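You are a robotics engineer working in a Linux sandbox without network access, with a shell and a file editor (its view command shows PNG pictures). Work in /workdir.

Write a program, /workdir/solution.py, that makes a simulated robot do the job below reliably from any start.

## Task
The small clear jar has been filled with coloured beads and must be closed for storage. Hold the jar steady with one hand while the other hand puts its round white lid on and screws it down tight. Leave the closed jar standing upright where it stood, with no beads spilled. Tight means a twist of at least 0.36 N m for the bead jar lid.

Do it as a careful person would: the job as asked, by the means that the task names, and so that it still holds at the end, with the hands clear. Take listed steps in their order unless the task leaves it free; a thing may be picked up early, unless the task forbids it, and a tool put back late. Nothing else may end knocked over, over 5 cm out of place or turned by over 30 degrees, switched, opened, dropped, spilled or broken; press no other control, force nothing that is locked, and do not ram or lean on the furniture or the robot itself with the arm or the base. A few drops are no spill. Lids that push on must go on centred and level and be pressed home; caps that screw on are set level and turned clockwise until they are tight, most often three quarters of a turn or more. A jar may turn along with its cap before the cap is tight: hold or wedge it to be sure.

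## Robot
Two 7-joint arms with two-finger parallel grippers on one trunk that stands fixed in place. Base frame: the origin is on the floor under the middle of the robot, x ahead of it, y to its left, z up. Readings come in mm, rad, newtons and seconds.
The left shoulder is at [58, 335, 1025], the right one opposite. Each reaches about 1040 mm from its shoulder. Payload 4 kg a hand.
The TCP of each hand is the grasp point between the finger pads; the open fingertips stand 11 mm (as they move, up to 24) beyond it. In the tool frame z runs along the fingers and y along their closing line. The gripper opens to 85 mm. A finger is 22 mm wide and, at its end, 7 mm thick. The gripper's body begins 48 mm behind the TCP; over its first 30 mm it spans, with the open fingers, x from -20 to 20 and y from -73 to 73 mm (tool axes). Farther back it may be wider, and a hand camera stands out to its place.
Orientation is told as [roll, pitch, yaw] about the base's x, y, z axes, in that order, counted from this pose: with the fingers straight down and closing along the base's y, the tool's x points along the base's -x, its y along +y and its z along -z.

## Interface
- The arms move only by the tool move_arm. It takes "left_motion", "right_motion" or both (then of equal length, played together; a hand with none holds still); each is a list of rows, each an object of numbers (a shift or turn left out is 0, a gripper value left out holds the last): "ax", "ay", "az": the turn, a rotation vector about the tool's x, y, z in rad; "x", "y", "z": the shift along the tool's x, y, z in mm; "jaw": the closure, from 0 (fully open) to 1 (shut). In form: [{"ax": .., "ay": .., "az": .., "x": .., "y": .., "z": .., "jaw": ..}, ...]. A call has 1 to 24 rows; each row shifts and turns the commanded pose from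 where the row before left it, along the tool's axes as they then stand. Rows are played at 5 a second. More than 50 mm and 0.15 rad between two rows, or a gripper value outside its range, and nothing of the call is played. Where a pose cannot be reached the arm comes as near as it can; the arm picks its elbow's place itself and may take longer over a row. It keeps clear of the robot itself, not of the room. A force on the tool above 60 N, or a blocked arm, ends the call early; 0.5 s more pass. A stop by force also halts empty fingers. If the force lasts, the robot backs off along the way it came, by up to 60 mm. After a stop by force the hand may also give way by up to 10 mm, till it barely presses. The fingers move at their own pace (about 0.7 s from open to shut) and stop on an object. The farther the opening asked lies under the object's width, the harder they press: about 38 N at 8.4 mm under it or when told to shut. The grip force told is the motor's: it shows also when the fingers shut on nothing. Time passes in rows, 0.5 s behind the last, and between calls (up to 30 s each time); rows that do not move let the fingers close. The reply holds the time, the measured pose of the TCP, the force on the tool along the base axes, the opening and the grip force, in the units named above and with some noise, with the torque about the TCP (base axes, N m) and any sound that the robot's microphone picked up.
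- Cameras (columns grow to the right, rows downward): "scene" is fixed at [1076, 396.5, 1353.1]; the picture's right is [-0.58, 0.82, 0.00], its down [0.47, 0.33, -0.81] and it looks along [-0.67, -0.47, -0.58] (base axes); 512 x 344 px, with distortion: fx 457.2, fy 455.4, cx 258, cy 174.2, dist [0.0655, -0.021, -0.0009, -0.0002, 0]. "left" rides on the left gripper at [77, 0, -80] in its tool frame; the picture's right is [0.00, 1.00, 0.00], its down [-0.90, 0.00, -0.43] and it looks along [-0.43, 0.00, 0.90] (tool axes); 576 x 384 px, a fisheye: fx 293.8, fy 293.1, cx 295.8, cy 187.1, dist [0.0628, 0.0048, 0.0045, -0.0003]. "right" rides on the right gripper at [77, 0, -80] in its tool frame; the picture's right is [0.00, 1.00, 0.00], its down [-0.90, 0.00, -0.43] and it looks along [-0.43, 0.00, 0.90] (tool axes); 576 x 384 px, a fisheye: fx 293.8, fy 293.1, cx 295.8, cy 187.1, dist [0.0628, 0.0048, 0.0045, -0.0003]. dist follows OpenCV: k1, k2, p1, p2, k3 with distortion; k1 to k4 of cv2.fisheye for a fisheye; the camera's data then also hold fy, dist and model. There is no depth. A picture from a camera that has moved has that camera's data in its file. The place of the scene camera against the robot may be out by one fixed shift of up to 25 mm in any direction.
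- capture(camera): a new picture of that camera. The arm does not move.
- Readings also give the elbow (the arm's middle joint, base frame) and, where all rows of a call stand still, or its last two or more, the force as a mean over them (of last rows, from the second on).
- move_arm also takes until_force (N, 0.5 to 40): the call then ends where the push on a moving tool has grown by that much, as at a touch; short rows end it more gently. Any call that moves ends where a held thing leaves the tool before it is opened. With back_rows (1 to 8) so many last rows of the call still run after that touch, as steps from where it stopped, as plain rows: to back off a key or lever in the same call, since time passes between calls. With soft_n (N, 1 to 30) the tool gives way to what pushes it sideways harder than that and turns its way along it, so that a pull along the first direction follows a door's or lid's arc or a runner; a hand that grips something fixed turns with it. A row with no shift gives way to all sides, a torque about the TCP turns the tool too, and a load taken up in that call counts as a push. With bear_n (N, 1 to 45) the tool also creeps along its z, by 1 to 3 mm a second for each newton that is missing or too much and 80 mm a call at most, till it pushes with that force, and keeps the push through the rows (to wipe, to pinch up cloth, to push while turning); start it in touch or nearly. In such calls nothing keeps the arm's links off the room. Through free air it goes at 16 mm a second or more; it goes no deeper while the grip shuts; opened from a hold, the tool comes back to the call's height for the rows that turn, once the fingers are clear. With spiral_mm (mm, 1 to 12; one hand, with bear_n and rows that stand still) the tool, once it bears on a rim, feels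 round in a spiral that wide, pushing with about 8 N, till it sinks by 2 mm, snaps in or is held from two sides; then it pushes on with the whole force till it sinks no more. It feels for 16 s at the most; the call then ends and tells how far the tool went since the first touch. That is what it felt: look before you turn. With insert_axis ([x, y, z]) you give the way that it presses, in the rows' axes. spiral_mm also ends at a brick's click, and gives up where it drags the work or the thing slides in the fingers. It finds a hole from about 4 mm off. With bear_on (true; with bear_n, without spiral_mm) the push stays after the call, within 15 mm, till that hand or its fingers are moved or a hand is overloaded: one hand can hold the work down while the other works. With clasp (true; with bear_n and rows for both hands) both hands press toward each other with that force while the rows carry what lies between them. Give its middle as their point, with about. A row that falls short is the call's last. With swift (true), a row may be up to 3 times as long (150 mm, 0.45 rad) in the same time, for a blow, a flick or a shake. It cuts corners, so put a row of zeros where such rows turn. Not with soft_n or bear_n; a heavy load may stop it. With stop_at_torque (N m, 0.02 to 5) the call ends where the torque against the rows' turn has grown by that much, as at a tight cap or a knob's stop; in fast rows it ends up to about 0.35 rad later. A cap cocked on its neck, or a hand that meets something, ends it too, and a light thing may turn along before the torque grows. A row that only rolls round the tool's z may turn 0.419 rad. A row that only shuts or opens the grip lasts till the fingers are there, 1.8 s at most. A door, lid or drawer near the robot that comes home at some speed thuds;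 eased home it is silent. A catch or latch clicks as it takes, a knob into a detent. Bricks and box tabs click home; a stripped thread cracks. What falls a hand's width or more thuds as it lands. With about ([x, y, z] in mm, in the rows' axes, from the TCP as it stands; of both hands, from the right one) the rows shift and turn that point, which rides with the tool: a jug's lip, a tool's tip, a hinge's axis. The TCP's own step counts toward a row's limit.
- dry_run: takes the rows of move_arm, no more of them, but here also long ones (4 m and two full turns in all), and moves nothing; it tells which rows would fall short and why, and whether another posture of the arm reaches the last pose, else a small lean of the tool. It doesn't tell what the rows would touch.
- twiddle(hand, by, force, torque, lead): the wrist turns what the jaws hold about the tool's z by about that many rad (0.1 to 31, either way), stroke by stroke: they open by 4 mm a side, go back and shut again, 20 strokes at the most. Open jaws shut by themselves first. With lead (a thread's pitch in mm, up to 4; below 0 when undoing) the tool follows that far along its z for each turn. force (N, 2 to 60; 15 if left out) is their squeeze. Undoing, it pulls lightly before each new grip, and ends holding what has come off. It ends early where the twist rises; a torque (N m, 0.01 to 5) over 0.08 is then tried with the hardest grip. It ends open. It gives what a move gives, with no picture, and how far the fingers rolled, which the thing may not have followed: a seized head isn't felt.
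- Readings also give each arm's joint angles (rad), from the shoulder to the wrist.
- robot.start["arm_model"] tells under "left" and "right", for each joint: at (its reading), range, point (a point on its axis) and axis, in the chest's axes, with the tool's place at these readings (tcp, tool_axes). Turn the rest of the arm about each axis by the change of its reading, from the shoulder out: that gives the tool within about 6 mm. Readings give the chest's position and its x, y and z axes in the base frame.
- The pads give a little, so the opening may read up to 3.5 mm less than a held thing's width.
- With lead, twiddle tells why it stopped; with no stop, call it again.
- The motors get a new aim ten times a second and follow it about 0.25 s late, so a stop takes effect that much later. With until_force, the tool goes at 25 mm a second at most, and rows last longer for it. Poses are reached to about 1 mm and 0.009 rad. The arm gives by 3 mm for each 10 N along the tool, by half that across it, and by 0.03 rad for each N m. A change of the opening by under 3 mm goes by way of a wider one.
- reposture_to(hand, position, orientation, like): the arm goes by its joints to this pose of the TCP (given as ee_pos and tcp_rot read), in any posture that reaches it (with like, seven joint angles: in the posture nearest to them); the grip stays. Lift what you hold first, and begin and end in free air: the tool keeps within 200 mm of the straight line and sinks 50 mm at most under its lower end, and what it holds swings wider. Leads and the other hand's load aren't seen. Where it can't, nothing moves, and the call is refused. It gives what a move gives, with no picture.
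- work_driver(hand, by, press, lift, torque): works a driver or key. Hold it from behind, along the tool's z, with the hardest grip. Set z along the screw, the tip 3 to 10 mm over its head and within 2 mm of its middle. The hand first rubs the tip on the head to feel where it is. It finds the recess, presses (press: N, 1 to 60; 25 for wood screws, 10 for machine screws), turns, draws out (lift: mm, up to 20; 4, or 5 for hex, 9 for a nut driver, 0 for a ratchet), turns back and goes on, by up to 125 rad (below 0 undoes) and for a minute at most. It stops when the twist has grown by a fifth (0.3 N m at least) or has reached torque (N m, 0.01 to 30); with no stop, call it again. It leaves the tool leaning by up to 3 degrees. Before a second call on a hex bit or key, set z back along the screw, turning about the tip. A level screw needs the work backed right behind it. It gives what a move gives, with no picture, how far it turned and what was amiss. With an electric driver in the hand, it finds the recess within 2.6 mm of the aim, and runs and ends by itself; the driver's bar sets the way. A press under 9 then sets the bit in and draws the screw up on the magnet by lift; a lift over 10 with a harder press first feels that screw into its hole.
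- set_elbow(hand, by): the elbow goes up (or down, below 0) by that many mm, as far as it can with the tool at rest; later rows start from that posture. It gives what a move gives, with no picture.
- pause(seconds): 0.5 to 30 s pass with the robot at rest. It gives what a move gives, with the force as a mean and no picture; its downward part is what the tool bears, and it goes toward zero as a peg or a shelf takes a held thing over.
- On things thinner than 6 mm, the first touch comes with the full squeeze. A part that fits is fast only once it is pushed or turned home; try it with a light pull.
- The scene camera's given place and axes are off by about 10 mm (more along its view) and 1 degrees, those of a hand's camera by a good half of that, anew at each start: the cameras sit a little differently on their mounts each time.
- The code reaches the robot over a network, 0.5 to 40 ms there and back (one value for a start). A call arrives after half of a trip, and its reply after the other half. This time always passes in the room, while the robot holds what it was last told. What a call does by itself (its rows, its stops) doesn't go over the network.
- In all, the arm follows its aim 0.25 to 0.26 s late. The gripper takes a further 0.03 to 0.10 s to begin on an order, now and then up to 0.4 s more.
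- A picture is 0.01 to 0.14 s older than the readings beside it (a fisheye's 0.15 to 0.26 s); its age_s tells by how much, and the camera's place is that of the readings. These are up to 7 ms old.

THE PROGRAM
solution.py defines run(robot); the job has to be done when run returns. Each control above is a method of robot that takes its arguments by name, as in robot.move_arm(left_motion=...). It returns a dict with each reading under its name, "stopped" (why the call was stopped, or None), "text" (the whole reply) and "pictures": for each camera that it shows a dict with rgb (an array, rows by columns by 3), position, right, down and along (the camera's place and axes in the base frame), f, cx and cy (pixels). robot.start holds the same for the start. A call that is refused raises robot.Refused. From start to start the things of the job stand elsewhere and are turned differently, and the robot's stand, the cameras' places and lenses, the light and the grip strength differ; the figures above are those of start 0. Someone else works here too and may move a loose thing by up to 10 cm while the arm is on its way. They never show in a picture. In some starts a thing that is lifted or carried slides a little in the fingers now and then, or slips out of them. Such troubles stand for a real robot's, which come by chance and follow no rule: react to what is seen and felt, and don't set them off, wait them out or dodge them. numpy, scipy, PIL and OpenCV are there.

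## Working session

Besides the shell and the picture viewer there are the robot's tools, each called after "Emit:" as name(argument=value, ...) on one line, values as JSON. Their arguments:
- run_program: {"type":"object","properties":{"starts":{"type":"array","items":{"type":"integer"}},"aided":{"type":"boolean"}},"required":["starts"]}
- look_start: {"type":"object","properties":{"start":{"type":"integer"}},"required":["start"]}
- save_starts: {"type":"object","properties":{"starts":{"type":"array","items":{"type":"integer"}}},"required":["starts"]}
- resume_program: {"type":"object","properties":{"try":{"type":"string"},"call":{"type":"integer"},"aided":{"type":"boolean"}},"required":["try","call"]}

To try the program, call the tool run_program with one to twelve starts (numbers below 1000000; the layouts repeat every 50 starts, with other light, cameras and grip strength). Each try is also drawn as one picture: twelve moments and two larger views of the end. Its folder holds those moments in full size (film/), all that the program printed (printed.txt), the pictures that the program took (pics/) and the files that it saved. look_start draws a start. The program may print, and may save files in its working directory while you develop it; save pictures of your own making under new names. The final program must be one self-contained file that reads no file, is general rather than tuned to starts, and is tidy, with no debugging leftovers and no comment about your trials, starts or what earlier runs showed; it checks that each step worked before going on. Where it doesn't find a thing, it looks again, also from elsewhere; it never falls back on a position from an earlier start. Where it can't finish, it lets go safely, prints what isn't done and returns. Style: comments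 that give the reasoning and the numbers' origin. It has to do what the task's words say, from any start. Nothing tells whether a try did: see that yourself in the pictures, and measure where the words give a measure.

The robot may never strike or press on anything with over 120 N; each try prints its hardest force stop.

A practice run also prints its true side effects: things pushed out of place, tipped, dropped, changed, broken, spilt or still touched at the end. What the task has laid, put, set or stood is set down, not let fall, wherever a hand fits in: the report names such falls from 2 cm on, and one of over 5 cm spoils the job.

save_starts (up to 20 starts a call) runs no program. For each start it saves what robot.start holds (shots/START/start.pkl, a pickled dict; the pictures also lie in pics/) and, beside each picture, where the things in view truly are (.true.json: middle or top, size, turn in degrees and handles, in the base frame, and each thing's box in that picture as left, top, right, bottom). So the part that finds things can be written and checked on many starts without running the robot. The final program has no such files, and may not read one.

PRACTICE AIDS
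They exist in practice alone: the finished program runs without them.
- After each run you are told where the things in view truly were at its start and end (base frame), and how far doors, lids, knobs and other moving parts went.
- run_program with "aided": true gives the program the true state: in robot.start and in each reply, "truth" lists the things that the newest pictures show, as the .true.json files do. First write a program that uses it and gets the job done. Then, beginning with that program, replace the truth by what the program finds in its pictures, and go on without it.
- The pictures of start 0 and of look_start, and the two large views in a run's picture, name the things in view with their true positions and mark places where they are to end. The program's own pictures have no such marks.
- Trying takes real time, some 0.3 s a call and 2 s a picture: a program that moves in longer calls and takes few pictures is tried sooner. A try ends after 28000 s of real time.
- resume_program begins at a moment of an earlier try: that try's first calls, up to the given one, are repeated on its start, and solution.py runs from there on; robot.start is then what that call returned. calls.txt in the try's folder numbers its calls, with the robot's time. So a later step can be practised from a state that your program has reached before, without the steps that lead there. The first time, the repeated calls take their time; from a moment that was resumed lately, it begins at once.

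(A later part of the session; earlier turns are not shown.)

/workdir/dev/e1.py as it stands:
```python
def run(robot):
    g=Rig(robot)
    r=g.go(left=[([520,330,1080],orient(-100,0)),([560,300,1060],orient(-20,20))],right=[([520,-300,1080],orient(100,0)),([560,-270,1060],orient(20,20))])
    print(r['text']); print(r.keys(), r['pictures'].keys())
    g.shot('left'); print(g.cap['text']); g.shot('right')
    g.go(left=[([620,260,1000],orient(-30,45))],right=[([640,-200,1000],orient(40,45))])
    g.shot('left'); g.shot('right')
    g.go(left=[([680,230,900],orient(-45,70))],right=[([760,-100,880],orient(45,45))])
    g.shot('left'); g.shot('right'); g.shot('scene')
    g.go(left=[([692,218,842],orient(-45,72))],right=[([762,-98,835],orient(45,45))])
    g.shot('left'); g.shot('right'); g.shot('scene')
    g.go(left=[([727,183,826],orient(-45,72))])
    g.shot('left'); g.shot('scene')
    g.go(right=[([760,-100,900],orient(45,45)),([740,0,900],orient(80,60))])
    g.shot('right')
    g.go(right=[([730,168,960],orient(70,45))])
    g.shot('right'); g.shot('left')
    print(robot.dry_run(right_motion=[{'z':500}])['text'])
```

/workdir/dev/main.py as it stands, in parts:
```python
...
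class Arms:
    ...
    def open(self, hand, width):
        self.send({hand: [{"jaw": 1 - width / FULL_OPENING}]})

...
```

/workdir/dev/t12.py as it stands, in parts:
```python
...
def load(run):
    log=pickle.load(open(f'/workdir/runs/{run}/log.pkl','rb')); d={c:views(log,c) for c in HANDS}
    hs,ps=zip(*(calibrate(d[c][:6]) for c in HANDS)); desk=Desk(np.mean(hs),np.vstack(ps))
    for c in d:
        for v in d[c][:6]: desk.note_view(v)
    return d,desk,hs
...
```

```bash
cd /workdir && sed -n 300,520p dev/main.py
```

```text
def fit_lid(views, top, normal=UP, free=False, reaches=(7.0, 4.0, 2.0, 1.2)):
    """Fit the edge of the lid's top, searching ever closer round it.

    The top only shifts in its own plane unless free, when it may also rise and lean. Returns its
    middle, its normal and the share of the edge that fits in the worst view.
    """
    angles = np.linspace(0, 2 * np.pi, 72, endpoint=False)
    for reach in reaches:
        across = np.cross(normal, [1.0, 0.0, 0.0])
        across /= np.linalg.norm(across)
        frame = np.array([np.cross(across, normal), across, normal])
        spokes = np.c_[np.cos(angles), np.sin(angles)] @ frame[:2]
        radii = LID_R + np.arange(-reach, reach + 0.01, 0.1)
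        eyes, rays = [], []
        for view in views:
            cues = view.sample(view.lid_cues, top + spokes[:, None] * radii[:, None], np.nan)
            drop = np.nan_to_num(-np.gradient(cv2.GaussianBlur(cues, (9, 1), 2.0), axis=1)).max(2)
            eyes.append(np.tile(view.eye, (len(angles), 1)))
            rays.append(top + spokes * radii[drop.argmax(1), None] - view.eye)
        eyes, rays = np.vstack(eyes), np.vstack(rays)

        def unpack(x):
            x = np.r_[x, np.zeros(5 - len(x))]
            tipped = normal + x[3:] @ frame[:2] / LID_R
            return top + x[:3] @ frame, tipped / np.linalg.norm(tipped)

        def misfit(x):
            middle, axis = unpack(x)
            hits = eyes + rays * ((middle - eyes) @ axis / (rays @ axis))[:, None]
            return np.linalg.norm(hits - middle, axis=1) - LID_R

        x = least_squares(misfit, np.zeros(5 if free else 2), loss="cauchy", f_scale=reach / 6).x
        share = (abs(misfit(x)) < 0.8).reshape(len(views), -1).mean(1).min()
        top, normal = unpack(x)
    return top, normal, share


# ---------------------------------------------------------------- planning

# Points on and in the hand's boxes, 15 mm apart at the most.
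HAND_POINTS = np.vstack([
    list(itertools.product(*(np.linspace(a, b, int((b - a) / 15) + 2) for a, b in box.T))) for box in HAND_BOXES])


def spare_reach(hand, *poses):
    """How much farther the arm could stretch at the farthest of these poses."""
    return min(REACH - np.linalg.norm(tcp - WRIST * axes[:, 2] - SHOULDERS[hand]) for tcp, axes in poses)


def hand_points(pose):
    return pose[0] + HAND_POINTS @ pose[1].T


def gap_between_hands(one, other):
    points = ((hand_points(one) - other[0]) @ other[1])[:, None]
    return np.linalg.norm(points - np.clip(points, HAND_BOXES[:, 0], HAND_BOXES[:, 1]), axis=2).min()


class Desk:
    """The desk's height, its extent and where it is bare, and the choice of grips that follows."""

    def __init__(self, height, points):
        self.height = height
        self.grid = plane_grid(AREA, height, MAP_STEP)
        # The floor is wooden too, so only matched grain proves that there is desk; strays are dropped.
        counts = np.zeros(self.grid.shape[:2], np.float32)
        np.add.at(counts, self.cells(points), 1)
        points = points[cv2.boxFilter(counts, -1, (21, 21), normalize=False)[self.cells(points)] >= 10]
        self.outline = cv2.convexHull(points.astype(np.float32))
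        self.bare = self.grid[..., 0] < points[:, 0].min()
        self.room = None

    def cells(self, points):
        index = np.rint((points[..., :2] - self.grid[0, 0, :2]) / MAP_STEP).astype(int)
        return tuple(np.moveaxis(np.clip(index, 0, np.array(self.grid.shape[:2]) - 1), -1, 0))

    def mark_bare(self, mask):
        self.bare |= mask
        self.room = cv2.distanceTransform(self.bare.astype(np.uint8), cv2.DIST_L2, 5) * MAP_STEP

    def note_view(self, view):
        """A place is bare once any view has shown wood there."""
        self.mark_bare(cv2.GaussianBlur(view.sample(view.bare, self.grid), (0, 0), 1.5) > 0.7)

    def note_thing(self, foot):
        """The jar and the lid are no clutter: they are allowed for one by one."""
        self.mark_bare(flat(self.grid - foot) < 40)

    def hand_fits(self, pose):
        """Whether the hand keeps 8 mm from the clutter; it comes straight down, so its way does too."""
        points = hand_points(pose)
        return (self.room[self.cells(points[points[:, 2] < self.height + CLUTTER_H])] > 8).all()

    def screwing_plan(self, jar, lid):
        """Headings to hold the jar, start a stroke and pick the lid (with its tilt), or None."""
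        choices = []
        for hold, extra in itertools.product(np.arange(-100.0, -34.0, 5.0), (0.0, 6.0, 12.0)):
            start = hold + APART + extra + STROKE
            holder = jar_grip(jar, hold, HOLD_HEIGHT)
            first, last = (lid_grip(jar + UP * TOP_SEATED, h) for h in (start, start - STROKE))
            spare = min(spare_reach("left", holder), spare_reach("right", first, raised(first, 30), last))
            if spare > 0:
                choices.append((min(spare, 30.0) + extra / 2 - abs(hold + 65) / 10, hold, start))
        for _, hold, start in sorted(choices, reverse=True)[:12]:
            holder = jar_grip(jar, hold, HOLD_HEIGHT)
            if self.hand_fits(holder):
                pick = (start, LID_TILT) if lid is None else self.picking_plan(jar, lid, holder, start)
                if pick:
                    return hold, start, *pick
        return None

    def picking_plan(self, jar, lid, holder, start):
        """Heading and tilt to fetch the lid past the held jar, or None; a lid far off needs more tilt."""
        headings = sorted(np.arange(-20.0, 101.0, 10.0), key=lambda h: abs(h - start + 20))
        for tilt, heading in itertools.product((LID_TILT, LID_TILT + 13), headings):
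            grip = lid_grip(lid + UP * LID_H, heading, tilt)
            if spare_reach("right", grip, raised(grip, HOVER)) < 0 or not self.hand_fits(grip):
                continue
            points = hand_points(grip)
            if flat(points[points[:, 2] < jar[2] + JAR_H + 10] - jar).min() < JAR_R + 10:
                continue
            lifted, over_jar = raised(grip, JAR_H + 10), lid_grip(jar + UP * (TOP_ON_RIM + 10), start, tilt)
            way = [grip, raised(grip, HOVER)] + [between(lifted, over_jar, s) for s in np.linspace(0, 0.8, 5)]
            if all(gap_between_hands(pose, holder) > 15 for pose in way):
                return heading, tilt
        return None

    def carrying_plan(self, source, target):
        """Hand and heading to carry the jar without turning it, or None."""
        choices = []
        for hand, heading in itertools.product(HANDS, np.arange(-70.0, 71.0, 10.0)):
            grips = [jar_grip(foot, heading, CARRY_HEIGHT) for foot in (source, target)]
            spare = spare_reach(hand, *grips)
            outward = source - SHOULDERS[hand]
            bend = abs(heading - np.degrees(np.arctan2(outward[1], outward[0])))
            if spare > 0 and bend < 60:
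                choices.append((min(spare, 40.0) - bend / 5, hand, heading, grips))
        for _, hand, heading, grips in sorted(choices, key=lambda choice: -choice[0]):
            if all(self.hand_fits(between(*grips, s)) for s in np.linspace(0, 1, 4)):
                return hand, heading
        return None

    def work_spot(self, jar, lid):
        """The nearest bare spot where the job can be done, with a straight way there past the lid."""
        spots = plane_grid(AREA, self.height, 20.0).reshape(-1, 3)
        for spot in spots[np.argsort(flat(spots - jar))]:
            way = np.linspace(jar, spot, 30)
            if (cv2.pointPolygonTest(self.outline, tuple(spot[:2]), True) > 15
                    and self.room[self.cells(spot)] > 60 and self.room[self.cells(way)].min() > JAR_R + 4
                    and (lid is None or flat(spot - lid) > 130 and flat(way - lid).min() > min(65, flat(jar - lid) - 5))
                    and self.screwing_plan(spot, lid) and self.carrying_plan(jar, spot)):
                # The plan must also hold if the jar lands a little aside.
                if all(self.screwing_plan(spot + shift, lid) for shift in ((8, 0, 0), (0, 8, 0), (0, -8, 0))):
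                    return spot
        raise Setback("there is no spot on the desk where both hands can work on the jar")


# ---------------------------------------------------------------- moving

class Arms:
    """Moves to poses in the base frame, where the robot takes steps from its last commanded pose."""

    def __init__(self, robot):
        self.robot, self.reading = robot, robot.start
        self.aim = {hand: self.pose(hand) for hand in HANDS}
        self.mounts = {}

    def pose(self, hand):
        turn = Rotation.from_euler("xyz", self.reading[hand + "_tcp_rot"]).as_matrix()
        return np.array(self.reading[hand + "_ee_pos"], float), turn @ np.diag([-1.0, 1.0, -1.0])

    def force(self, hand):
        return np.array(self.reading[hand + "_ft_force"], float)

    def twist(self, hand, axis):
        """Torque on the hand about the vertical through a point."""
        lever = self.pose(hand)[0] - axis
        return self.reading[hand + "_wrist_torque"][2] + np.cross(lever, self.force(hand))[2] / 1000

    def holds(self, hand):
        """Whether the fingers press on something as wide as the jar or lid (it reads up to 3.5 less)."""
        return 43 < self.reading[hand + "_width"] < 52 and self.reading[hand + "_finger_force"] > 8

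    def send(self, motions, **options):
        """Play rows for one or both hands, with one still row to settle; returns why it stopped early."""
        count = max(len(rows) for rows in motions.values()) + 1
        for first in range(0, count, 24):
            part = {hand + "_motion": (rows + [{"x": 0.0}] * (count - len(rows)))[first:first + 24]
                    for hand, rows in motions.items()}
            self.reading = self.robot.move_arm(**part, **options)
            if self.reading["stopped"]:
                self.aim = {hand: self.pose(hand) for hand in HANDS}  # after a stop they go on from there
                return self.reading["stopped"]
        return None

    def rows_to(self, hand, goal, step):
        """Rows for a straight way to the goal, under the limits of 50 mm and 0.15 rad a row."""
        start = self.aim[hand]
        turn = Rotation.from_matrix(start[1].T @ goal[1]).as_rotvec()
        count = int(max(np.linalg.norm(goal[0] - start[0]) / step, np.linalg.norm(turn) / 0.13)) + 1
        self.aim[hand] = goal
        return [dict(zip(("x", "y", "z", "ax", "ay", "az"),
                         (np.r_[(goal[0] - start[0]) @ between(start, goal, i / count)[1], turn] / count).tolist()))
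                for i in range(count)]

    def push(self, hand, goal):
        """A short move of a hand that is in touch, and so may not quite arrive."""
        stopped = self.send({hand: self.rows_to(hand, goal, 5.0)})
        if stopped:
            raise Setback(f"the {hand} hand was stopped: {stopped}")

    def go(self, step=40.0, **goals):
        """Move the hands (left=, right=) through free air and check that they arrived."""
        for _ in range(3):
            stopped = self.send({hand: self.rows_to(hand, goal, step) for hand, goal in goals.items()})
            if stopped:
                raise Setback(f"a move was stopped: {stopped}")
            # Each move lands with about 1 mm of fresh scatter, which it would be wrong to correct.
            short = [hand for hand, goal in goals.items() if np.linalg.norm(self.pose(hand)[0] - goal[0]) > 4]
            if not short:
```

```bash
cd /workdir && cut -c1-260 runs/012_start7/trace.txt | sed -n 1,110p
```

```text
1 t 2.9 l 12 p [518.6, 300.1, 1081.0] F [0.2, -0.6, 0.0] T [0.05, 0.05, 0.01] w 85.3 0.0 el 1417.9  
1 t 2.9 r 12 p [520.1, -298.6, 1079.2] F [0.2, -0.2, -0.2] T [-0.03, -0.02, -0.02] w 85.2 0.0 el 1392.7  
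2 t 6.3 l 14 p [640.2, 200.5, 1021.2] F [-0.3, 0.0, 0.3] T [0.02, 0.02, -0.04] w 85.3 0.1 el 1427.0  
2 t 6.3 r 14 p [639.0, -199.6, 1019.0] F [-0.5, -0.6, 0.9] T [0.03, 0.0, -0.01] w 85.2 0.0 el 1426.0  
3 shot left jar[892.0, -122.0, 828.0] y-24.0 t0 lid[820.0, -140.0, 805.0] y-90.0 t0
4 shot right jar[892.0, -122.0, 828.0] y-24.0 t0 lid[820.0, -140.0, 805.0] y-90.0 t0
5 t 8.7 l 8 p [730.2, 169.5, 940.3] F [0.0, -0.2, -0.2] T [0.02, 0.0, -0.01] w 85.3 0.2 el 1281.3  
5 t 8.7 r 8 p [729.6, -170.3, 939.7] F [-0.2, 0.1, 0.6] T [0.02, 0.01, 0.0] w 85.2 0.1 el 1231.2  
6 shot left jar[892.0, -122.0, 828.0] y-24.0 t0 lid[820.0, -140.0, 805.0] y-90.0 t0
7 shot right jar[892.0, -122.0, 828.0] y-24.0 t0 lid[820.0, -140.0, 805.0] y-90.0 t0
8 t 11.0 l 8 p [759.9, 200.4, 930.6] F [0.8, 1.8, 0.0] T [-0.01, 0.04, -0.03] w 85.3 0.1 el 1330.5  
8 t 11.0 r 8 p [759.9, -199.7, 930.4] F [-0.1, -0.3, 0.0] T [-0.02, 0.01, 0.02] w 85.2 0.1 el 1312.0  
9 shot left jar[892.0, -122.0, 828.0] y-24.0 t0 lid[820.0, -140.0, 805.0] y-90.0 t0
10 shot right jar[892.0, -122.0, 828.0] y-24.0 t0 lid[820.0, -140.0, 805.0] y-90.0 t0
11 t 13.5 l 7 p [741.2, 219.4, 939.8] F [-1.0, 1.0, 0.5] T [0.05, 0.01, 0.01] w 85.3 0.0 el 1314.9  
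11 t 13.5 r 7 p [739.5, -219.8, 940.0] F [0.0, 0.2, 0.1] T [0.02, 0.02, 0.03] w 85.2 0.0 el 1314.6  
12 shot left jar[892.0, -122.0, 828.0] y-24.0 t0 lid[820.0, -140.0, 805.0] y-90.0 t0
13 shot right jar[892.0, -122.0, 828.0] y-24.0 t0 lid[820.0, -140.0, 805.0] y-90.0 t0
14 t 15.6 l 7 p [730.2, 199.9, 928.9] F [0.3, 0.0, 0.4] T [0.01, 0.0, 0.02] w 85.3 0.1 el 1337.7  
14 t 15.6 r 7 p [729.6, -199.0, 929.6] F [0.7, 0.0, 0.0] T [0.03, 0.03, -0.04] w 85.2 0.1 el 1202.2  
15 shot left jar[892.0, -122.0, 828.0] y-24.0 t0 lid[820.0, -140.0, 805.0] y-90.0 t0
16 shot right jar[892.0, -122.0, 828.0] y-24.0 t0 lid[820.0, -140.0, 805.0] y-90.0 t0
17 t 18.1 l 9 p [740.2, 201.2, 950.3] F [-0.5, -0.9, -0.2] T [-0.03, 0.0, 0.01] w 85.3 0.1 el 1366.0  
17 t 18.1 r 9 p [739.1, -199.3, 949.4] F [0.5, 0.1, 0.3] T [0.01, -0.01, 0.01] w 85.2 0.0 el 1350.7  
18 shot left jar[892.0, -122.0, 828.0] y-24.0 t0 lid[820.0, -140.0, 805.0] y-90.0 t0
19 shot right jar[892.0, -122.0, 828.0] y-24.0 t0 lid[820.0, -140.0, 805.0] y-90.0 t0
   >> calibrate [] -> (np.float64(800.491514592963), 4273, array([ 74.32,   6.83, -76.59])) 2.3s
   >> calibrate [] -> (np.float64(800.2458848590225), 3175, array([ 67.33,  -1.08, -77.61])) 2.2s
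20 t 24.7 l 6 p [641.1, 200.0, 1017.9] F [-0.1, -0.7, 0.0] T [-0.02, 0.02, 0.01] w 85.3 0.0 el 1424.6  
20 t 24.7 r 6 p [640.1, -201.2, 1017.8] F [-0.4, 0.5, -0.3] T [0.03, -0.01, 0.0] w 85.2 0.0 el 1424.8  
21 shot left jar[892.0, -122.0, 828.0] y-24.0 t0 lid[820.0, -140.0, 805.0] y-90.0 t0
   >> see ['jar'] -> (np.float32(1.6642603), array([ 896.42, -121.85,  800.37])) 0.2s
      fit 1 [ 820.2  -138.46  811.37] [0. 0.] 1.0
   >> see ['lid'] -> (np.float32(1.2916096), array([ 820.2 , -138.46,  800.37])) 0.1s
22 shot right jar[892.0, -122.0, 828.0] y-24.0 t0 lid[820.0, -140.0, 805.0] y-90.0 t0
   >> see ['jar'] -> (np.float32(0.7204852), array([ 888.  , -124.  ,  800.37])) 0.1s
      fit 1 [ 818.81 -140.36  811.37] [0. 0.] 0.96
   >> see ['lid'] -> (np.float32(1.4157437), array([ 818.81, -140.36,  800.37])) 0.1s
23 t 27.2 l 7 p [556.8, 379.9, 1061.4] F [-0.1, -0.2, -0.5] T [0.0, -0.01, -0.01] w 85.3 0.0 el 1444.9  
23 t 27.2 r 7 p [556.9, -379.7, 1058.6] F [0.7, 0.5, 0.1] T [0.02, -0.01, 0.03] w 85.2 0.0 el 1440.3  
   >> find ['jar', 'lid'] -> [array([ 896.42, -121.85,  800.37]), array([ 818.81, -140.36,  800.37])] 0.5s
   >> carrying_plan [array([ 896.42, -121.85,  800.37]), array([820.  ,   0.  , 800.37])] -> ('left', np.float64(-30.0)) 0.0s
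   >> carrying_plan [array([ 896.42, -121.85,  800.37]), array([800.  ,   0.  , 800.37])] -> ('left', np.float64(-30.0)) 0.0s
   >> work_spot [array([ 896.42, -121.85,  800.37]), array([ 818.81, -140.36,  800.37])] -> [800.     0.   800.37] 0.0s
   >> carrying_plan [array([ 896.42, -121.85,  800.37]), array([800.  ,   0.  , 800.37])] -> ('left', np.float64(-30.0)) 0.0s
24 t 28.4 l 2 p [557.0, 379.7, 1061.4] F [-1.0, -0.7, -0.9] T [-0.02, -0.01, -0.02] w 70.5 0.1 el 1444.9  
25 t 32.6 l 17 p [887.8, -117.3, 915.7] F [0.3, -0.1, 0.3] T [0.02, 0.04, 0.01] w 70.5 0.0 el 1183.2  
26 shot left jar[892.0, -122.0, 828.0] y-24.0 t0 lid[820.0, -140.0, 805.0] y-90.0 t0
   >> see ['jar'] -> (np.float32(3.096798), array([ 892.69, -121.81,  800.37])) 0.1s
27 t 33.7 l 2 p [884.2, -116.7, 900.2] F [0.4, -0.4, -0.2] T [-0.01, -0.04, 0.01] w 70.5 0.1 el 1174.3  
28 t 37.2 l 15 p [885.7, -116.9, 835.1] F [0.0, -0.2, -0.7] T [0.02, 0.04, -0.01] w 70.5 0.0 el 1122.8  
29 t 38.6 l 2 p [885.7, -116.9, 835.4] F [0.6, -0.3, 0.4] T [-0.04, 0.0, -0.04] w 45.7 25.2 el 1122.8  
30 t 39.9 l 4 p [884.4, -117.5, 844.2] F [-0.9, -0.6, 0.3] T [0.01, 0.0, 0.02] w 45.3 25.1 el 1132.9  
31 t 42.9 l 12 p [792.9, 6.6, 844.0] F [-0.5, -0.8, 0.5] T [0.01, 0.02, -0.03] w 45.3 22.8 el 1204.2  
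32 t 44.1 l 11 p [792.6, 6.5, 844.0] F [0.2, 0.1, 0.5] T [0.0, 0.0, 0.04] w 45.3 23.7 el 1200.8 stopped in row 3 (left hand): TOUCH 
33 t 45.2 l 2 p [791.7, 6.7, 844.2] F [0.4, -0.5, 0.3] T [-0.01, 0.02, -0.04] w 65.8 0.1 el 1202.3  
34 t 46.8 l 5 p [791.7, 4.2, 915.3] F [-0.4, -0.4, 0.1] T [0.01, 0.02, 0.0] w 65.8 0.0 el 1261.5  
35 t 50.2 l 13 p [562.9, 379.9, 1060.1] F [0.1, 0.1, 0.9] T [-0.01, -0.02, -0.01] w 65.8 0.1 el 1444.4  
36 t 51.3 l 2 p [562.9, 379.8, 1060.2] F [0.1, 0.5, -0.3] T [0.01, 0.02, 0.01] w 85.4 0.0 el 1444.4  
   >> carry [array([ 896.42, -121.85,  800.37]), array([800.  ,   0.  , 800.37])] -> None 0.1s
37 t 53.5 l 7 p [639.5, 196.8, 1020.2] F [0.3, 0.8, -0.3] T [0.01, 0.01, 0.01] w 85.4 0.1 el 1425.8  
37 t 53.5 r 7 p [639.5, -200.4, 1023.7] F [0.6, 0.2, -0.3] T [0.0, -0.01, 0.0] w 85.2 0.0 el 1426.3  
38 shot left jar[800.0, 2.0, 828.0] y-25.0 t0 lid[820.0, -140.0, 805.0] y-90.0 t0
   >> see ['jar'] -> (np.float32(2.293754), array([801.13,   3.61, 800.37])) 0.1s
      fit 1 [ 820.77 -140.14  811.37] [0. 0.] 0.96
   >> see ['lid'] -> (np.float32(1.2726555), array([ 820.77, -140.14,  800.37])) 0.1s
39 shot right jar[800.0, 2.0, 828.0] y-25.0 t0 lid[820.0, -140.0, 805.0] y-90.0 t0
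   >> see ['jar'] -> (np.float32(1.6916891), array([801.82,   3.9 , 800.37])) 0.3s
      fit 1 [ 818.41 -139.87  811.37] [0. 0.] 0.78
   >> see ['lid'] -> (np.float32(1.4158708), array([ 818.41, -139.87,  800.37])) 0.1s
40 t 56.4 l 7 p [558.9, 381.8, 1061.4] F [-0.8, 1.0, 0.3] T [0.0, 0.05, -0.01] w 85.4 0.0 el 1439.6  
40 t 56.4 r 7 p [559.6, -378.8, 1059.4] F [0.1, 0.2, 0.3] T [-0.03, 0.01, -0.02] w 85.2 0.0 el 1440.9  
   >> find ['jar', 'lid'] -> [array([801.13,   3.61, 800.37]), array([ 818.41, -139.87,  800.37])] 0.6s
41 t 59.6 r 13 p [793.6, -9.1, 908.4] F [-0.2, -0.1, 0.0] T [-0.03, -0.01, 0.02] w 85.2 0.0 el 1191.6  ['right hand out of reach, approached as far as the arm can: row 12 (row 12: joint 1, 5 at its end (1 is at the shoulder); short by 6.0 mm and 0.017 rad)']
42 t 60.4 r 2 p [793.6, -8.2, 907.7] F [0.4, -0.3, 0.0] T [0.01, -0.01, -0.02] w 85.2 0.1 el 1191.9  ['right hand out of reach, approached as far as the arm can: row 1 (row 1: joint 1, 5 at its end (1 is at the shoulder); short by 8.0 mm and 0.0 rad)']
43 t 61.1 r 2 p [795.0, -7.4, 907.4] F [-0.7, 0.0, -0.3] T [0.03, -0.04, -0.05] w 85.2 0.0 el 1189.2  ['right hand out of reach, approached as far as the arm can: row 1 (row 1: joint 1, 5 at its end (1 is at the shoulder); short by 8.0 mm and 0.017 rad)']
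## Setback: the right hand does not reach its pose
44 t 62.3 r 2 p [795.0, -7.5, 907.4] F [0.4, 0.1, 0.4] T [-0.02, -0.03, 0.0] w 66.1 0.1 el 1189.2  
45 t 63.2 r 2 p [794.5, -8.5, 916.5] F [0.4, -0.5, -0.4] T [-0.01, 0.01, 0.0] w 66.6 0.0 el 1193.3  
46 t 66.4 r 13 p [560.0, -379.6, 1060.6] F [-1.5, -0.5, 0.1] T [0.01, 0.01, 0.02] w 66.3 0.0 el 1437.5  
47 t 67.6 r 2 p [559.9, -379.4, 1060.5] F [0.7, 0.0, 0.7] T [-0.03, 0.02, 0.0] w 85.2 0.0 el 1437.5  
48 t 68.9 l 2 p [559.1, 381.7, 1061.1] F [0.3, -0.4, -0.2] T [0.0, 0.04, -0.02] w 66.1 0.0 el 1445.7  
49 t 69.9 l 2 p [559.1, 381.7, 1061.1] F [0.4, 0.4, 0.6] T [-0.03, 0.0, 0.0] w 66.1 0.0 el 1445.7  
50 t 71.2 l 2 p [559.1, 381.7, 1061.1] F [0.1, -0.1, 0.4] T [0.05, -0.01, 0.01] w 85.4 0.1 el 1445.7  
   >> let_go [] -> None 0.0s
51 t 73.2 l 7 p [638.9, 199.5, 1018.8] F [0.1, -0.9, -0.3] T [0.0, 0.01, 0.01] w 85.4 0.1 el 1426.7  
51 t 73.2 r 7 p [639.9, -198.9, 1020.7] F [-0.1, 0.2, 0.6] T [-0.03, -0.02, 0.02] w 85.2 0.1 el 1424.9  
52 shot left jar[800.0, 2.0, 828.0] y-25.0 t0 lid[820.0, -140.0, 805.0] y-90.0 t0
   >> see ['jar'] -> (np.float32(2.4325237), array([801.22,   4.07, 800.37])) 0.2s
      fit 1 [ 820.16 -139.22  811.37] [0. 0.] 1.0
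   >> see ['lid'] -> (np.float32(1.2463772), array([ 820.16, -139.22,  800.37])) 0.1s
53 shot right jar[800.0, 2.0, 828.0] y-25.0 t0 lid[820.0, -140.0, 805.0] y-90.0 t0
   >> see ['jar'] -> (np.float32(1.2026978), array([804.27,   2.9 , 800.37])) 0.2s
      fit 1 [ 818.81 -139.84  811.37] [0. 0.] 0.93
   >> see ['lid'] -> (np.float32(1.4190208), array([ 818.81, -139.84,  800.37])) 0.1s
54 t 75.8 l 7 p [558.9, 381.1, 1058.6] F [0.5, -0.5, -0.1] T [0.0, 0.02, 0.02] w 85.4 0.0 el 1443.9  
54 t 75.8 r 7 p [560.7, -379.6, 1059.9] F [-0.9, -0.4, 0.1] T [0.0, 0.0, 0.01] w 85.2 0.1 el 1442.0  
   >> find ['jar', 'lid'] -> [array([801.22,   4.07, 800.37]), array([ 818.81, -139.84,  800.37])] 0.5s
55 t 79.0 r 13 p [796.6, -11.5, 907.6] F [0.3, 0.3, 0.6] T [0.01, -0.01, 0.02] w 85.2 0.0 el 1193.9  ['right hand out of reach, approached as far as the arm can: row 12 (row 12: joint 1, 5 at its end (1 is at the shoulder); short by 10.0 mm and 0.017 rad)']
56 t 79.7 r 2 p [795.8, -9.6, 908.1] F [0.1, -0.5, 0.3] T [0.0, 0.0, 0.0] w 85.2 0.0 el 1190.8  ['right hand out of reach, approached as far as the arm can: row 1 (row 1: joint 1, 5 at its end (1 is at the shoulder); short by 8.0 mm and 0.017 rad)']
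57 t 80.5 r 2 p [795.8, -9.7, 908.1] F [0.2, -0.9, -0.3] T [0.02, -0.01, 0.01] w 85.2 0.1 el 1190.8  ['right hand out of reach, approached as far as the arm can: row 1 (row 1: joint 1, 5 at its end (1 is at the shoulder); short by 7.0 mm and 0.017 rad)']
## Setback: the right hand does not reach its pose
58 t 81.6 r 2 p [796.0, -8.6, 908.0] F [0.2, -0.1, -1.3] T [0.02, 0.01, -0.03] w 65.8 0.1 el 1193.1  
59 t 82.6 r 2 p [796.1, -9.5, 915.0] F [0.0, 0.5, 0.8] T [0.0, 0.02, 0.02] w 65.8 0.1 el 1192.3  
60 t 85.9 r 13 p [556.5, -380.2, 1056.5] F [0.2, 0.4, -0.9] T [-0.02, -0.01, 0.02] w 65.8 0.0 el 1436.4  
61 t 86.9 r 2 p [560.7, -379.7, 1061.2] F [-0.5, 0.0, -0.5] T [0.0, 0.01, 0.0] w 65.8 0.0 el 1437.9  
62 t 88.0 r 2 p [560.7, -379.7, 1061.2] F [0.2, 1.0, 0.1] T [-0.01, 0.01, -0.01] w 85.2 0.2 el 1437.9  
63 t 89.2 l 2 p [559.3, 380.7, 1058.5] F [-0.1, 1.0, 0.6] T [0.01, 0.02, 0.0] w 65.9 0.0 el 1445.0  
64 t 90.1 l 2 p [559.3, 380.7, 1058.5] F [0.6, -0.4, -0.1] T [-0.01, 0.02, -0.02] w 65.9 0.1 el 1445.0  
65 t 91.2 l 2 p [559.3, 380.7, 1058.5] F [-0.7, -0.2, -0.2] T [-0.01, -0.04, -0.01] w 85.2 0.0 el 1445.0  
```

```bash
cd /workdir && python3 -c "
import pickle,numpy as np
np.set_printoptions(precision=3,suppress=True)
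s=pickle.load(open('shots/7/start.pkl','rb'))
print(s.keys())
for h in ('left','right'):
    m=s['arm_model'][h]
    for k,v in m.items(): print(h,k,np.array(v).tolist())
L=pickle.load(open('runs/012_start7/log.pkl','rb'))
for e in L[:22]:
    print(e['n'],e['cam'],e['last'][e['cam']+'_joint angles'],e['last'][e['cam']+'_elbow'])
"; ls runs/012_start7; cat runs/012_start7/calls.txt | sed -n 36,48p | cut -c1-300; grep -l dry_run dev/*.py
```

```text
dict_keys(['stopped', 'text', 'time_s', 'left_ee_pos', 'left_tcp_rot', 'left_ft_force', 'left_wrist_torque', 'left_width', 'left_finger_force', 'left_joint angles', 'left_elbow', 'right_ee_pos', 'right_tcp_rot', 'right_ft_force', 'right_wrist_torque', 'right_width', 'right_finger_force', 'right_joint angles', 'right_elbow', 'chest position', 'chest axes', 'pictures', 'arm_model'])
left at [-0.00332, 0.34732, -0.6744, 1.44531, 0.21642, 1.42436, 2.46824]
left range [[-3.05433, 3.05433], [-2.19911, 2.19911], [-3.05433, 3.05433], [0.03491, 2.53073], [-3.05433, 3.05433], [-2.04204, 2.04204], [-3.05433, 3.05433]]
left point [[60.0, 330.0, -128.4], [60.0, 335.4, 0.0], [131.6, 342.0, 197.8], [199.4, 337.2, 397.0], [356.9, 203.7, 367.9], [438.7, 138.2, 352.5], [438.6, 138.0, 185.0]]
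left axis [[0.0, 0.0, -1.0], [-0.0034, 1.0, 0.0], [0.3403, 0.0011, 0.9403], [0.5845, 0.7831, -0.2125], [0.7734, -0.6169, -0.146], [0.6236, 0.7818, -0.0001], [-0.0001, 0.0, -1.0]]
left slides [False, False, False, False, False, False, False]
left tcp [438.6, 138.0, 43.0]
left tool_axes [[-1.0, -0.0001, 0.0001], [-0.0001, 1.0, 0.0], [-0.0001, 0.0, -1.0]]
right at [2.27504, -0.4564, 1.43117, 1.50657, 0.45553, 1.68843, 2.33944]
right range [[-3.05433, 3.05433], [-2.19911, 2.19911], [-3.05433, 3.05433], [0.03491, 2.53073], [-3.05433, 3.05433], [-2.04204, 2.04204], [-3.05433, 3.05433]]
right point [[60.0, -330.0, -128.4], [64.1, -326.5, 0.0], [129.0, -393.0, 188.9], [184.7, -460.0, 380.5], [324.3, -307.6, 408.0], [397.3, -231.9, 420.6], [397.4, -231.6, 253.2]]
right axis [[0.0, 0.0, 1.0], [-0.7621, -0.6474, 0.0], [-0.2853, 0.3358, -0.8977], [-0.6816, 0.5874, 0.4364], [-0.6908, -0.7132, -0.1188], [-0.7183, 0.6957, -0.0005], [-0.0014, -0.0007, 1.0]]
right slides [False, False, False, False, False, False, False]
right tcp [397.6, -231.5, 111.1]
right tool_axes [[-1.0, 0.0007, -0.0014], [0.0007, 1.0, 0.0007], [0.0014, 0.0007, -1.0]]
3 left [0.017, 0.305, -0.216, 1.993, -0.588, -0.026, 0.66] [184.9, 334.1, 1427.0]
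4 right [3.012, -0.304, 2.82, 2.018, 0.052, -0.033, 0.072] [183.5, -327.3, 1426.0]
6 left [-0.442, 0.922, -0.784, 1.337, -0.133, 0.63, 1.171] [354.7, 479.4, 1281.3]
7 right [2.524, -1.068, 1.984, 1.382, 0.426, 0.66, 0.796] [365.5, -529.1, 1231.2]
9 left [0.155, 0.761, -0.017, 1.196, -0.037, 0.749, 0.119] [348.9, 289.3, 1330.5]
10 right [2.981, -0.826, 2.55, 1.208, 0.541, 0.806, -0.213] [364.9, -361.5, 1312.0]
12 left [0.845, 0.808, 0.791, 1.531, 0.042, 0.389, -0.874] [268.0, 105.6, 1314.9]
13 right [3.061, -0.826, 2.367, 1.536, 1.56, 1.025, -1.801] [367.6, -337.5, 1314.6]
15 left [0.386, 0.721, 0.347, 2.018, 0.321, -0.759, -0.826] [320.1, 229.4, 1337.7]
16 right [2.519, -1.155, 1.918, 2.033, 2.688, 0.901, -2.288] [381.2, -544.6, 1202.2]
18 left [0.257, 0.62, 0.298, 1.742, 1.408, -0.44, -0.812] [297.7, 271.9, 1366.0]
19 right [2.751, -0.696, 2.508, 1.761, 2.519, 0.038, -1.592] [312.6, -415.8, 1350.7]
21 left [0.328, 0.298, 0.171, 2.007, 1.244, -0.11, -1.216] [180.3, 295.7, 1424.6]
22 right [2.843, -0.332, 2.602, 2.021, 2.089, 0.086, -1.937] [192.0, -355.2, 1424.8]
26 left [0.618, 1.182, 0.33, 1.012, 0.382, -0.335, -0.642] [381.0, 110.5, 1183.2]
38 left [0.41, 0.295, 0.264, 2.007, 1.354, -0.129, -1.346] [177.9, 286.2, 1425.8]
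39 right [2.906, -0.307, 2.688, 2.011, 2.037, 0.044, -1.899] [185.2, -343.6, 1426.3]
52 left [0.386, 0.295, 0.239, 2.012, 1.309, -0.127, -1.295] [177.1, 291.0, 1426.7]
53 right [2.899, -0.316, 2.672, 2.012, 2.098, 0.052, -1.953] [185.9, -343.7, 1424.9]
68 left [0.374, 0.295, 0.225, 2.009, 1.318, -0.122, -1.3] [175.6, 290.0, 1429.2]
69 right [2.916, -0.312, 2.698, 2.014, 2.222, 0.045, -2.082] [188.3, -340.6, 1428.1]
84 left [0.314, 0.291, 0.162, 2.005, 1.333, -0.115, -1.297] [175.7, 297.0, 1426.5]
calls.txt
film
film.png
log.pkl
pics
printed.txt
solution.py
trace.txt
36 51.3 s move_arm
37 53.5 s move_arm
38 53.5 s capture
39 53.8 s capture
40 56.4 s move_arm
41 59.6 s move_arm
42 60.4 s move_arm
43 61.1 s move_arm
44 62.3 s move_arm
45 63.2 s move_arm
46 66.4 s move_arm
47 67.6 s move_arm
48 68.9 s move_arm
dev/e1.py
```

```bash
cd /workdir && python3 -c "
import pickle,numpy as np
np.set_printoptions(precision=2,suppress=True,linewidth=200)
for i in range(30):
    s=pickle.load(open('shots/%d/start.pkl'%i,'rb'))
    print(i,np.array(s['left_joint angles']),np.round(s['left_ee_pos']),np.array(s['right_joint angles']),np.round(s['right_ee_pos']),np.array(s['left_tcp_rot'])[2],np.array(s['right_tcp_rot'])[2])
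"; grep -n -A3 -B3 dry_run dev/e1.py | head -40; cat runs/001_start0/printed.txt | head -30 | cut -c1-400
```

```text
0 [-0.33  0.33 -0.65  1.54  0.2   1.33  2.8 ] [ 471.  272. 1041.] [ 0.02  0.37 -0.68  1.46  0.23  1.4   2.44] [ 441. -130. 1056.] 0.0 0.0
1 [-0.11  0.08 -0.41  1.49  0.03  1.58  2.85] [ 391.  242. 1138.] [ 0.01  0.31 -0.65  1.29  0.18  1.6   2.52] [ 436. -147. 1126.] 0.0 0.0
2 [-0.39  0.38 -0.79  1.5   0.27  1.38  2.72] [ 476.  262. 1049.] [ 0.24  0.37 -0.43  1.36  0.15  1.44  2.48] [ 448. -102. 1070.] 0.0 0.0
3 [ 2.27 -0.66  1.49  1.57  0.66  1.62  2.38] [ 456.  296. 1070.] [ 0.38  0.38 -0.3   1.19  0.11  1.58  2.49] [ 452.  -82. 1110.] 0.0 0.0
4 [-0.23  0.19 -0.68  1.56  0.12  1.44  2.68] [ 409.  210. 1087.] [-0.12  0.32 -0.75  1.49  0.22  1.42  2.5 ] [ 431. -161. 1071.] 0.0 0.0
5 [ 0.22  0.36 -0.45  1.36  0.16  1.45  2.48] [ 447.  106. 1071.] [-0.78  0.6  -1.55  1.41  0.6   1.7   2.46] [ 454. -299. 1110.] 0.0 -0.002
6 [-0.35  0.35 -1.08  1.39  0.31  1.58  2.44] [ 424.  178. 1116.] [-0.59  0.37 -1.33  1.45  0.36  1.6   2.43] [ 409. -210. 1121.] 0.0 0.0
7 [-0.    0.35 -0.67  1.45  0.22  1.42  2.47] [ 439.  138. 1068.] [ 2.27 -0.46  1.43  1.51  0.46  1.69  2.34] [ 398. -232. 1136.] 0.0 0.0
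8 [-0.21  0.35 -0.54  1.53  0.18  1.32  2.8 ] [ 479.  256. 1035.] [ 0.22  0.35 -0.45  1.3   0.15  1.52  2.49] [ 447. -109. 1096.] 0.0 0.0
9 [ 0.72  0.23  0.02  1.33 -0.01  1.58  2.44] [ 371.   64. 1128.] [-0.31  0.17 -0.74  1.54  0.12  1.48  2.71] [ 404. -221. 1103.] 0.0 0.0
10 [ 0.05  0.42 -0.37  1.4   0.15  1.35  2.72] [ 507.  195. 1033.] [-0.32  0.52 -0.94  1.43  0.42  1.41  2.51] [ 500. -214. 1034.] 0.0 -0.002
11 [ 0.18  0.41 -0.54  1.42  0.21  1.37  2.42] [ 449.   98. 1042.] [-0.67  0.44 -1.49  1.5   0.44  1.6   2.35] [ 405. -218. 1112.] 0.0 0.0
12 [-0.23  0.41 -0.67  1.46  0.26  1.36  2.69] [ 491.  233. 1039.] [ 0.03  0.36 -0.65  1.45  0.22  1.4   2.46] [ 440. -131. 1059.] 0.0 0.0
13 [-0.25  0.42 -1.05  1.47  0.37  1.46  2.34] [ 434.  151. 1070.] [-0.78  0.56 -1.48  1.43  0.56  1.64  2.5 ] [ 454. -299. 1102.] 0.0 -0.002
14 [ 0.11  0.27 -0.46  1.33  0.12  1.57  2.59] [ 433.  154. 1122.] [-0.25  0.27 -0.81  1.53  0.19  1.43  2.57] [ 420. -189. 1080.] -0.001 0.0
15 [-0.26  0.46 -0.8   1.43  0.33  1.38  2.6 ] [ 498.  219. 1037.] [-0.36  0.29 -0.99  1.41  0.24  1.57  2.53] [ 418. -193. 1123.] 0.0 0.0
16 [-0.11  0.35 -0.47  1.39  0.16  1.44  2.79] [ 489.  236. 1072.] [-0.02  0.32 -0.64  1.48  0.19  1.41  2.5 ] [ 435. -149. 1066.] 0.0 0.0
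17 [-0.69  0.43 -1.51  1.45  0.43  1.65  2.37] [ 403.  222. 1129.] [-0.3   0.56 -1.02  1.36  0.47  1.47  2.45] [ 506. -198. 1045.] 0.0 0.0
18 [ 0.08  0.22 -0.41  1.35  0.09  1.59  2.65] [ 425.  175. 1133.] [ 0.07  0.34 -0.59  1.39  0.19  1.47  2.48] [ 441. -131. 1082.] 0.0 0.0
19 [-0.13  0.2  -0.6   1.48  0.11  1.5   2.67] [ 415.  198. 1106.] [ 0.09  0.34 -0.58  1.34  0.18  1.52  2.49] [ 441. -130. 1098.] 0.0 0.0
20 [ 0.31  0.41 -0.4   1.33  0.16  1.44  2.44] [ 453.   79. 1061.] [-0.53  0.28 -1.14  1.48  0.25  1.54  2.55] [ 408. -212. 1115.] 0.0 0.0
21 [-0.12  0.43 -0.6   1.36  0.24  1.43  2.66] [ 502.  207. 1057.] [-0.67  0.57 -1.3   1.56  0.55  1.43  2.47] [ 468. -276. 1034.] 0.0 -0.002
22 [ 0.31  0.39 -0.39  1.28  0.14  1.5   2.46] [ 452.   83. 1083.] [-0.77  0.56 -1.39  1.57  0.55  1.47  2.5 ] [ 456. -296. 1048.] 0.0 0.0
23 [-0.3   0.37 -0.67  1.53  0.24  1.32  2.74] [ 480.  255. 1033.] [-0.36  0.39 -1.09  1.54  0.34  1.42  2.4 ] [ 424. -177. 1063.] 0.0 0.0
24 [-0.02  0.24 -0.57  1.36  0.13  1.58  2.61] [ 425.  174. 1128.] [-0.27  0.18 -0.72  1.41  0.12  1.6   2.7 ] [ 407. -215. 1142.] 0.0 0.0
25 [-0.67  0.4  -1.15  1.42  0.36  1.55  2.69] [ 458.  292. 1101.] [ 0.37  0.37 -0.29  1.17  0.1   1.61  2.5 ] [ 451.  -89. 1123.] 0.0 -0.002
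26 [-0.22  0.18 -0.67  1.48  0.11  1.51  2.7 ] [ 409.  211. 1113.] [ 0.17  0.4  -0.54  1.4   0.21  1.4   2.43] [ 449. -101. 1050.] 0.0 0.0
27 [-0.33  0.6  -1.08  1.39  0.52  1.46  2.41] [ 506.  198. 1035.] [ 0.6   0.16 -0.06  1.38  0.01  1.61  2.48] [ 362. -101. 1142.] 0.0 0.0
28 [-0.69  0.47 -1.24  1.48  0.44  1.5   2.6 ] [ 462.  287. 1075.] [-0.05  0.32 -0.7   1.42  0.21  1.48  2.5 ] [ 435. -150. 1089.] 0.0 0.0
29 [-0.12  0.31 -0.41  1.45  0.13  1.4   2.85] [ 480.  254. 1064.] [-0.23  0.26 -0.82  1.36  0.19  1.6   2.57] [ 421. -186. 1132.] 0.0 0.0
15-    g.shot('right')
16-    g.go(right=[([730,168,960],orient(70,45))])
17-    g.shot('right'); g.shot('left')
18:    print(robot.dry_run(right_motion=[{'z':500}])['text'])cat: runs/001_start0/printed.txt: No such file or directory
```

```bash
cd /workdir && python3 -c "
import pickle,numpy as np
np.set_printoptions(precision=2,suppress=True,linewidth=200)
for r in (1,3):
  L=pickle.load(open('runs/012_start%d/log.pkl'%r,'rb'))
  for c in ('left','right'):
    for e in L:
      if e['cam']==c: print(r,e['n'],e['cam'],np.array(e['last'][e['cam']+'_joint angles']),np.round(e['last'][e['cam']+'_ee_pos']))
"
```

```text
1 3 left [ 0.    0.31 -0.24  1.99 -0.74 -0.03  0.82] [ 640.  201. 1021.]
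1 6 left [-0.4   0.89 -0.68  1.33 -0.28  0.65  1.27] [730. 170. 940.]
1 9 left [ 0.2   0.76  0.08  1.2  -0.14  0.76  0.19] [759. 200. 931.]
1 12 left [ 0.88  0.83  0.85  1.54 -0.08  0.39 -0.78] [740. 219. 940.]
1 15 left [ 0.3   0.71  0.23  2.01  0.27 -0.73 -0.72] [731. 200. 930.]
1 18 left [ 0.12  0.61  0.08  1.74  1.41 -0.33 -0.74] [740. 200. 951.]
1 21 left [ 0.23  0.29  0.05  2.01  1.08 -0.07 -1.04] [ 638.  200. 1020.]
1 26 left [ 0.44  1.03  0.4   1.43  0.11 -0.55 -0.43] [898. 152. 916.]
1 38 left [ 0.26  0.29  0.09  2.    1.3  -0.08 -1.26] [ 640.  199. 1022.]
1 46 left [-0.11  1.32 -0.05  0.65  1.88 -1.36 -1.2 ] [804. 108. 908.]
1 58 left [-0.11  1.45 -0.04  0.63  1.85 -1.34 -1.1 ] [801. 109. 828.]
1 62 left [-0.11  1.45 -0.04  0.63  1.85 -1.34 -1.1 ] [801. 109. 828.]
1 139 left [ 0.26  0.29  0.08  2.    1.27 -0.08 -1.24] [ 640.  200. 1020.]
1 145 left [ 0.51  0.91  0.37  1.78  0.22 -0.81 -0.41] [791. 104. 916.]
1 157 left [ 0.3   0.3   0.15  2.    1.31 -0.11 -1.28] [ 642.  203. 1019.]
1 4 right [ 0.02  0.3  -0.22  2.   -0.62 -0.03  0.69] [ 640. -199. 1021.]
1 7 right [-0.43  0.92 -0.76  1.33 -0.16  0.64  1.19] [ 730. -170.  940.]
1 10 right [ 0.16  0.76 -0.    1.2  -0.06  0.75  0.13] [ 760. -200.  931.]
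1 13 right [ 0.85  0.81  0.8   1.53  0.02  0.39 -0.85] [ 739. -219.  940.]
1 16 right [ 0.38  0.72  0.35  2.02  0.32 -0.76 -0.82] [ 730. -200.  930.]
1 19 right [ 0.27  0.62  0.31  1.74  1.42 -0.44 -0.82] [ 741. -199.  951.]
1 22 right [ 0.32  0.29  0.15  2.    1.31 -0.11 -1.28] [ 641. -200. 1022.]
1 39 right [ 0.3   0.29  0.15  2.01  1.31 -0.1  -1.28] [ 640. -201. 1020.]
1 42 right [ 0.38  1.18  0.24  0.58  2.17 -1.   -1.91] [806.  92. 908.]
1 52 right [ 0.19  1.07  0.26  0.84  2.1  -0.87 -1.84] [864. -96. 906.]
1 59 right [ 0.39  1.18  0.23  0.65  2.15 -0.97 -1.86] [799.  93. 892.]
1 63 right [ 0.38  1.19  0.23  0.66  2.14 -0.95 -1.84] [800.  92. 882.]
1 140 right [-0.01  0.31 -0.26  1.99  2.04  0.05 -1.97] [ 639. -198. 1020.]
1 158 right [-0.04  0.31 -0.29  1.99  2.03  0.04 -1.95] [ 640. -200. 1020.]
3 3 left [ 3.02 -0.3   2.83  2.01  0.16 -0.03 -0.04] [ 640.  201. 1020.]
3 6 left [ 2.52 -1.09  1.94  1.38  0.51  0.68  0.74] [730. 170. 940.]
3 9 left [ 2.96 -0.84  2.5   1.21  0.6   0.82 -0.25] [760. 200. 930.]
3 12 left [ 3.06 -0.83  2.37  1.53  1.56  1.02 -1.8 ] [740. 220. 939.]
3 15 left [ 2.52 -1.13  1.96  2.04  2.71  0.88 -2.34] [730. 200. 931.]
3 18 left [ 2.77 -0.69  2.54  1.75  2.56  0.02 -1.64] [740. 200. 951.]
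3 21 left [ 2.88 -0.32  2.65  2.02  2.12  0.07 -1.97] [ 641.  200. 1020.]
3 29 left [ 2.49 -1.36  2.25  0.95  2.76 -1.28 -1.25] [713. 237. 906.]
3 41 left [ 2.52 -1.48  2.32  0.9   2.75 -1.27 -1.13] [712. 240. 827.]
3 45 left [ 2.52 -1.48  2.32  0.9   2.75 -1.27 -1.13] [712. 240. 827.]
3 114 left [ 2.88 -0.32  2.66  2.01  2.02  0.05 -1.87] [ 641.  201. 1020.]
3 4 right [-0.04  0.31 -0.29  1.99 -0.99 -0.04  1.08] [ 640. -200. 1020.]
3 7 right [-0.32  0.84 -0.51  1.34 -0.48  0.69  1.41] [ 731. -169.  941.]
3 10 right [ 0.27  0.76  0.22  1.2  -0.29  0.76  0.28] [ 761. -199.  931.]
3 13 right [ 0.92  0.85  0.94  1.54 -0.26  0.4  -0.63] [ 740. -219.  941.]
3 16 right [ 0.18  0.7   0.05  2.01  0.19 -0.71 -0.56] [ 730. -200.  930.]
3 19 right [-0.21  0.66 -0.42  1.72  1.26 -0.06 -0.43] [ 740. -199.  951.]
3 22 right [ 0.1   0.3  -0.12  2.    0.71 -0.03 -0.66] [ 640. -200. 1021.]
3 25 right [ 0.25  1.29 -1.14  0.77  0.8   0.74  0.39] [713. 223. 908.]
3 35 right [-0.38  1.15 -1.15  1.33  0.92  0.52  0.16] [765. -94. 906.]
3 42 right [ 0.23  1.33 -1.2   0.81  0.9   0.72  0.34] [711. 221. 892.]
3 46 right [ 0.23  1.34 -1.19  0.82  0.9   0.7   0.34] [712. 220. 882.]
3 115 right [-0.47  0.45 -0.89  1.97  1.69  0.3  -1.5 ] [ 642. -200. 1020.]
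```

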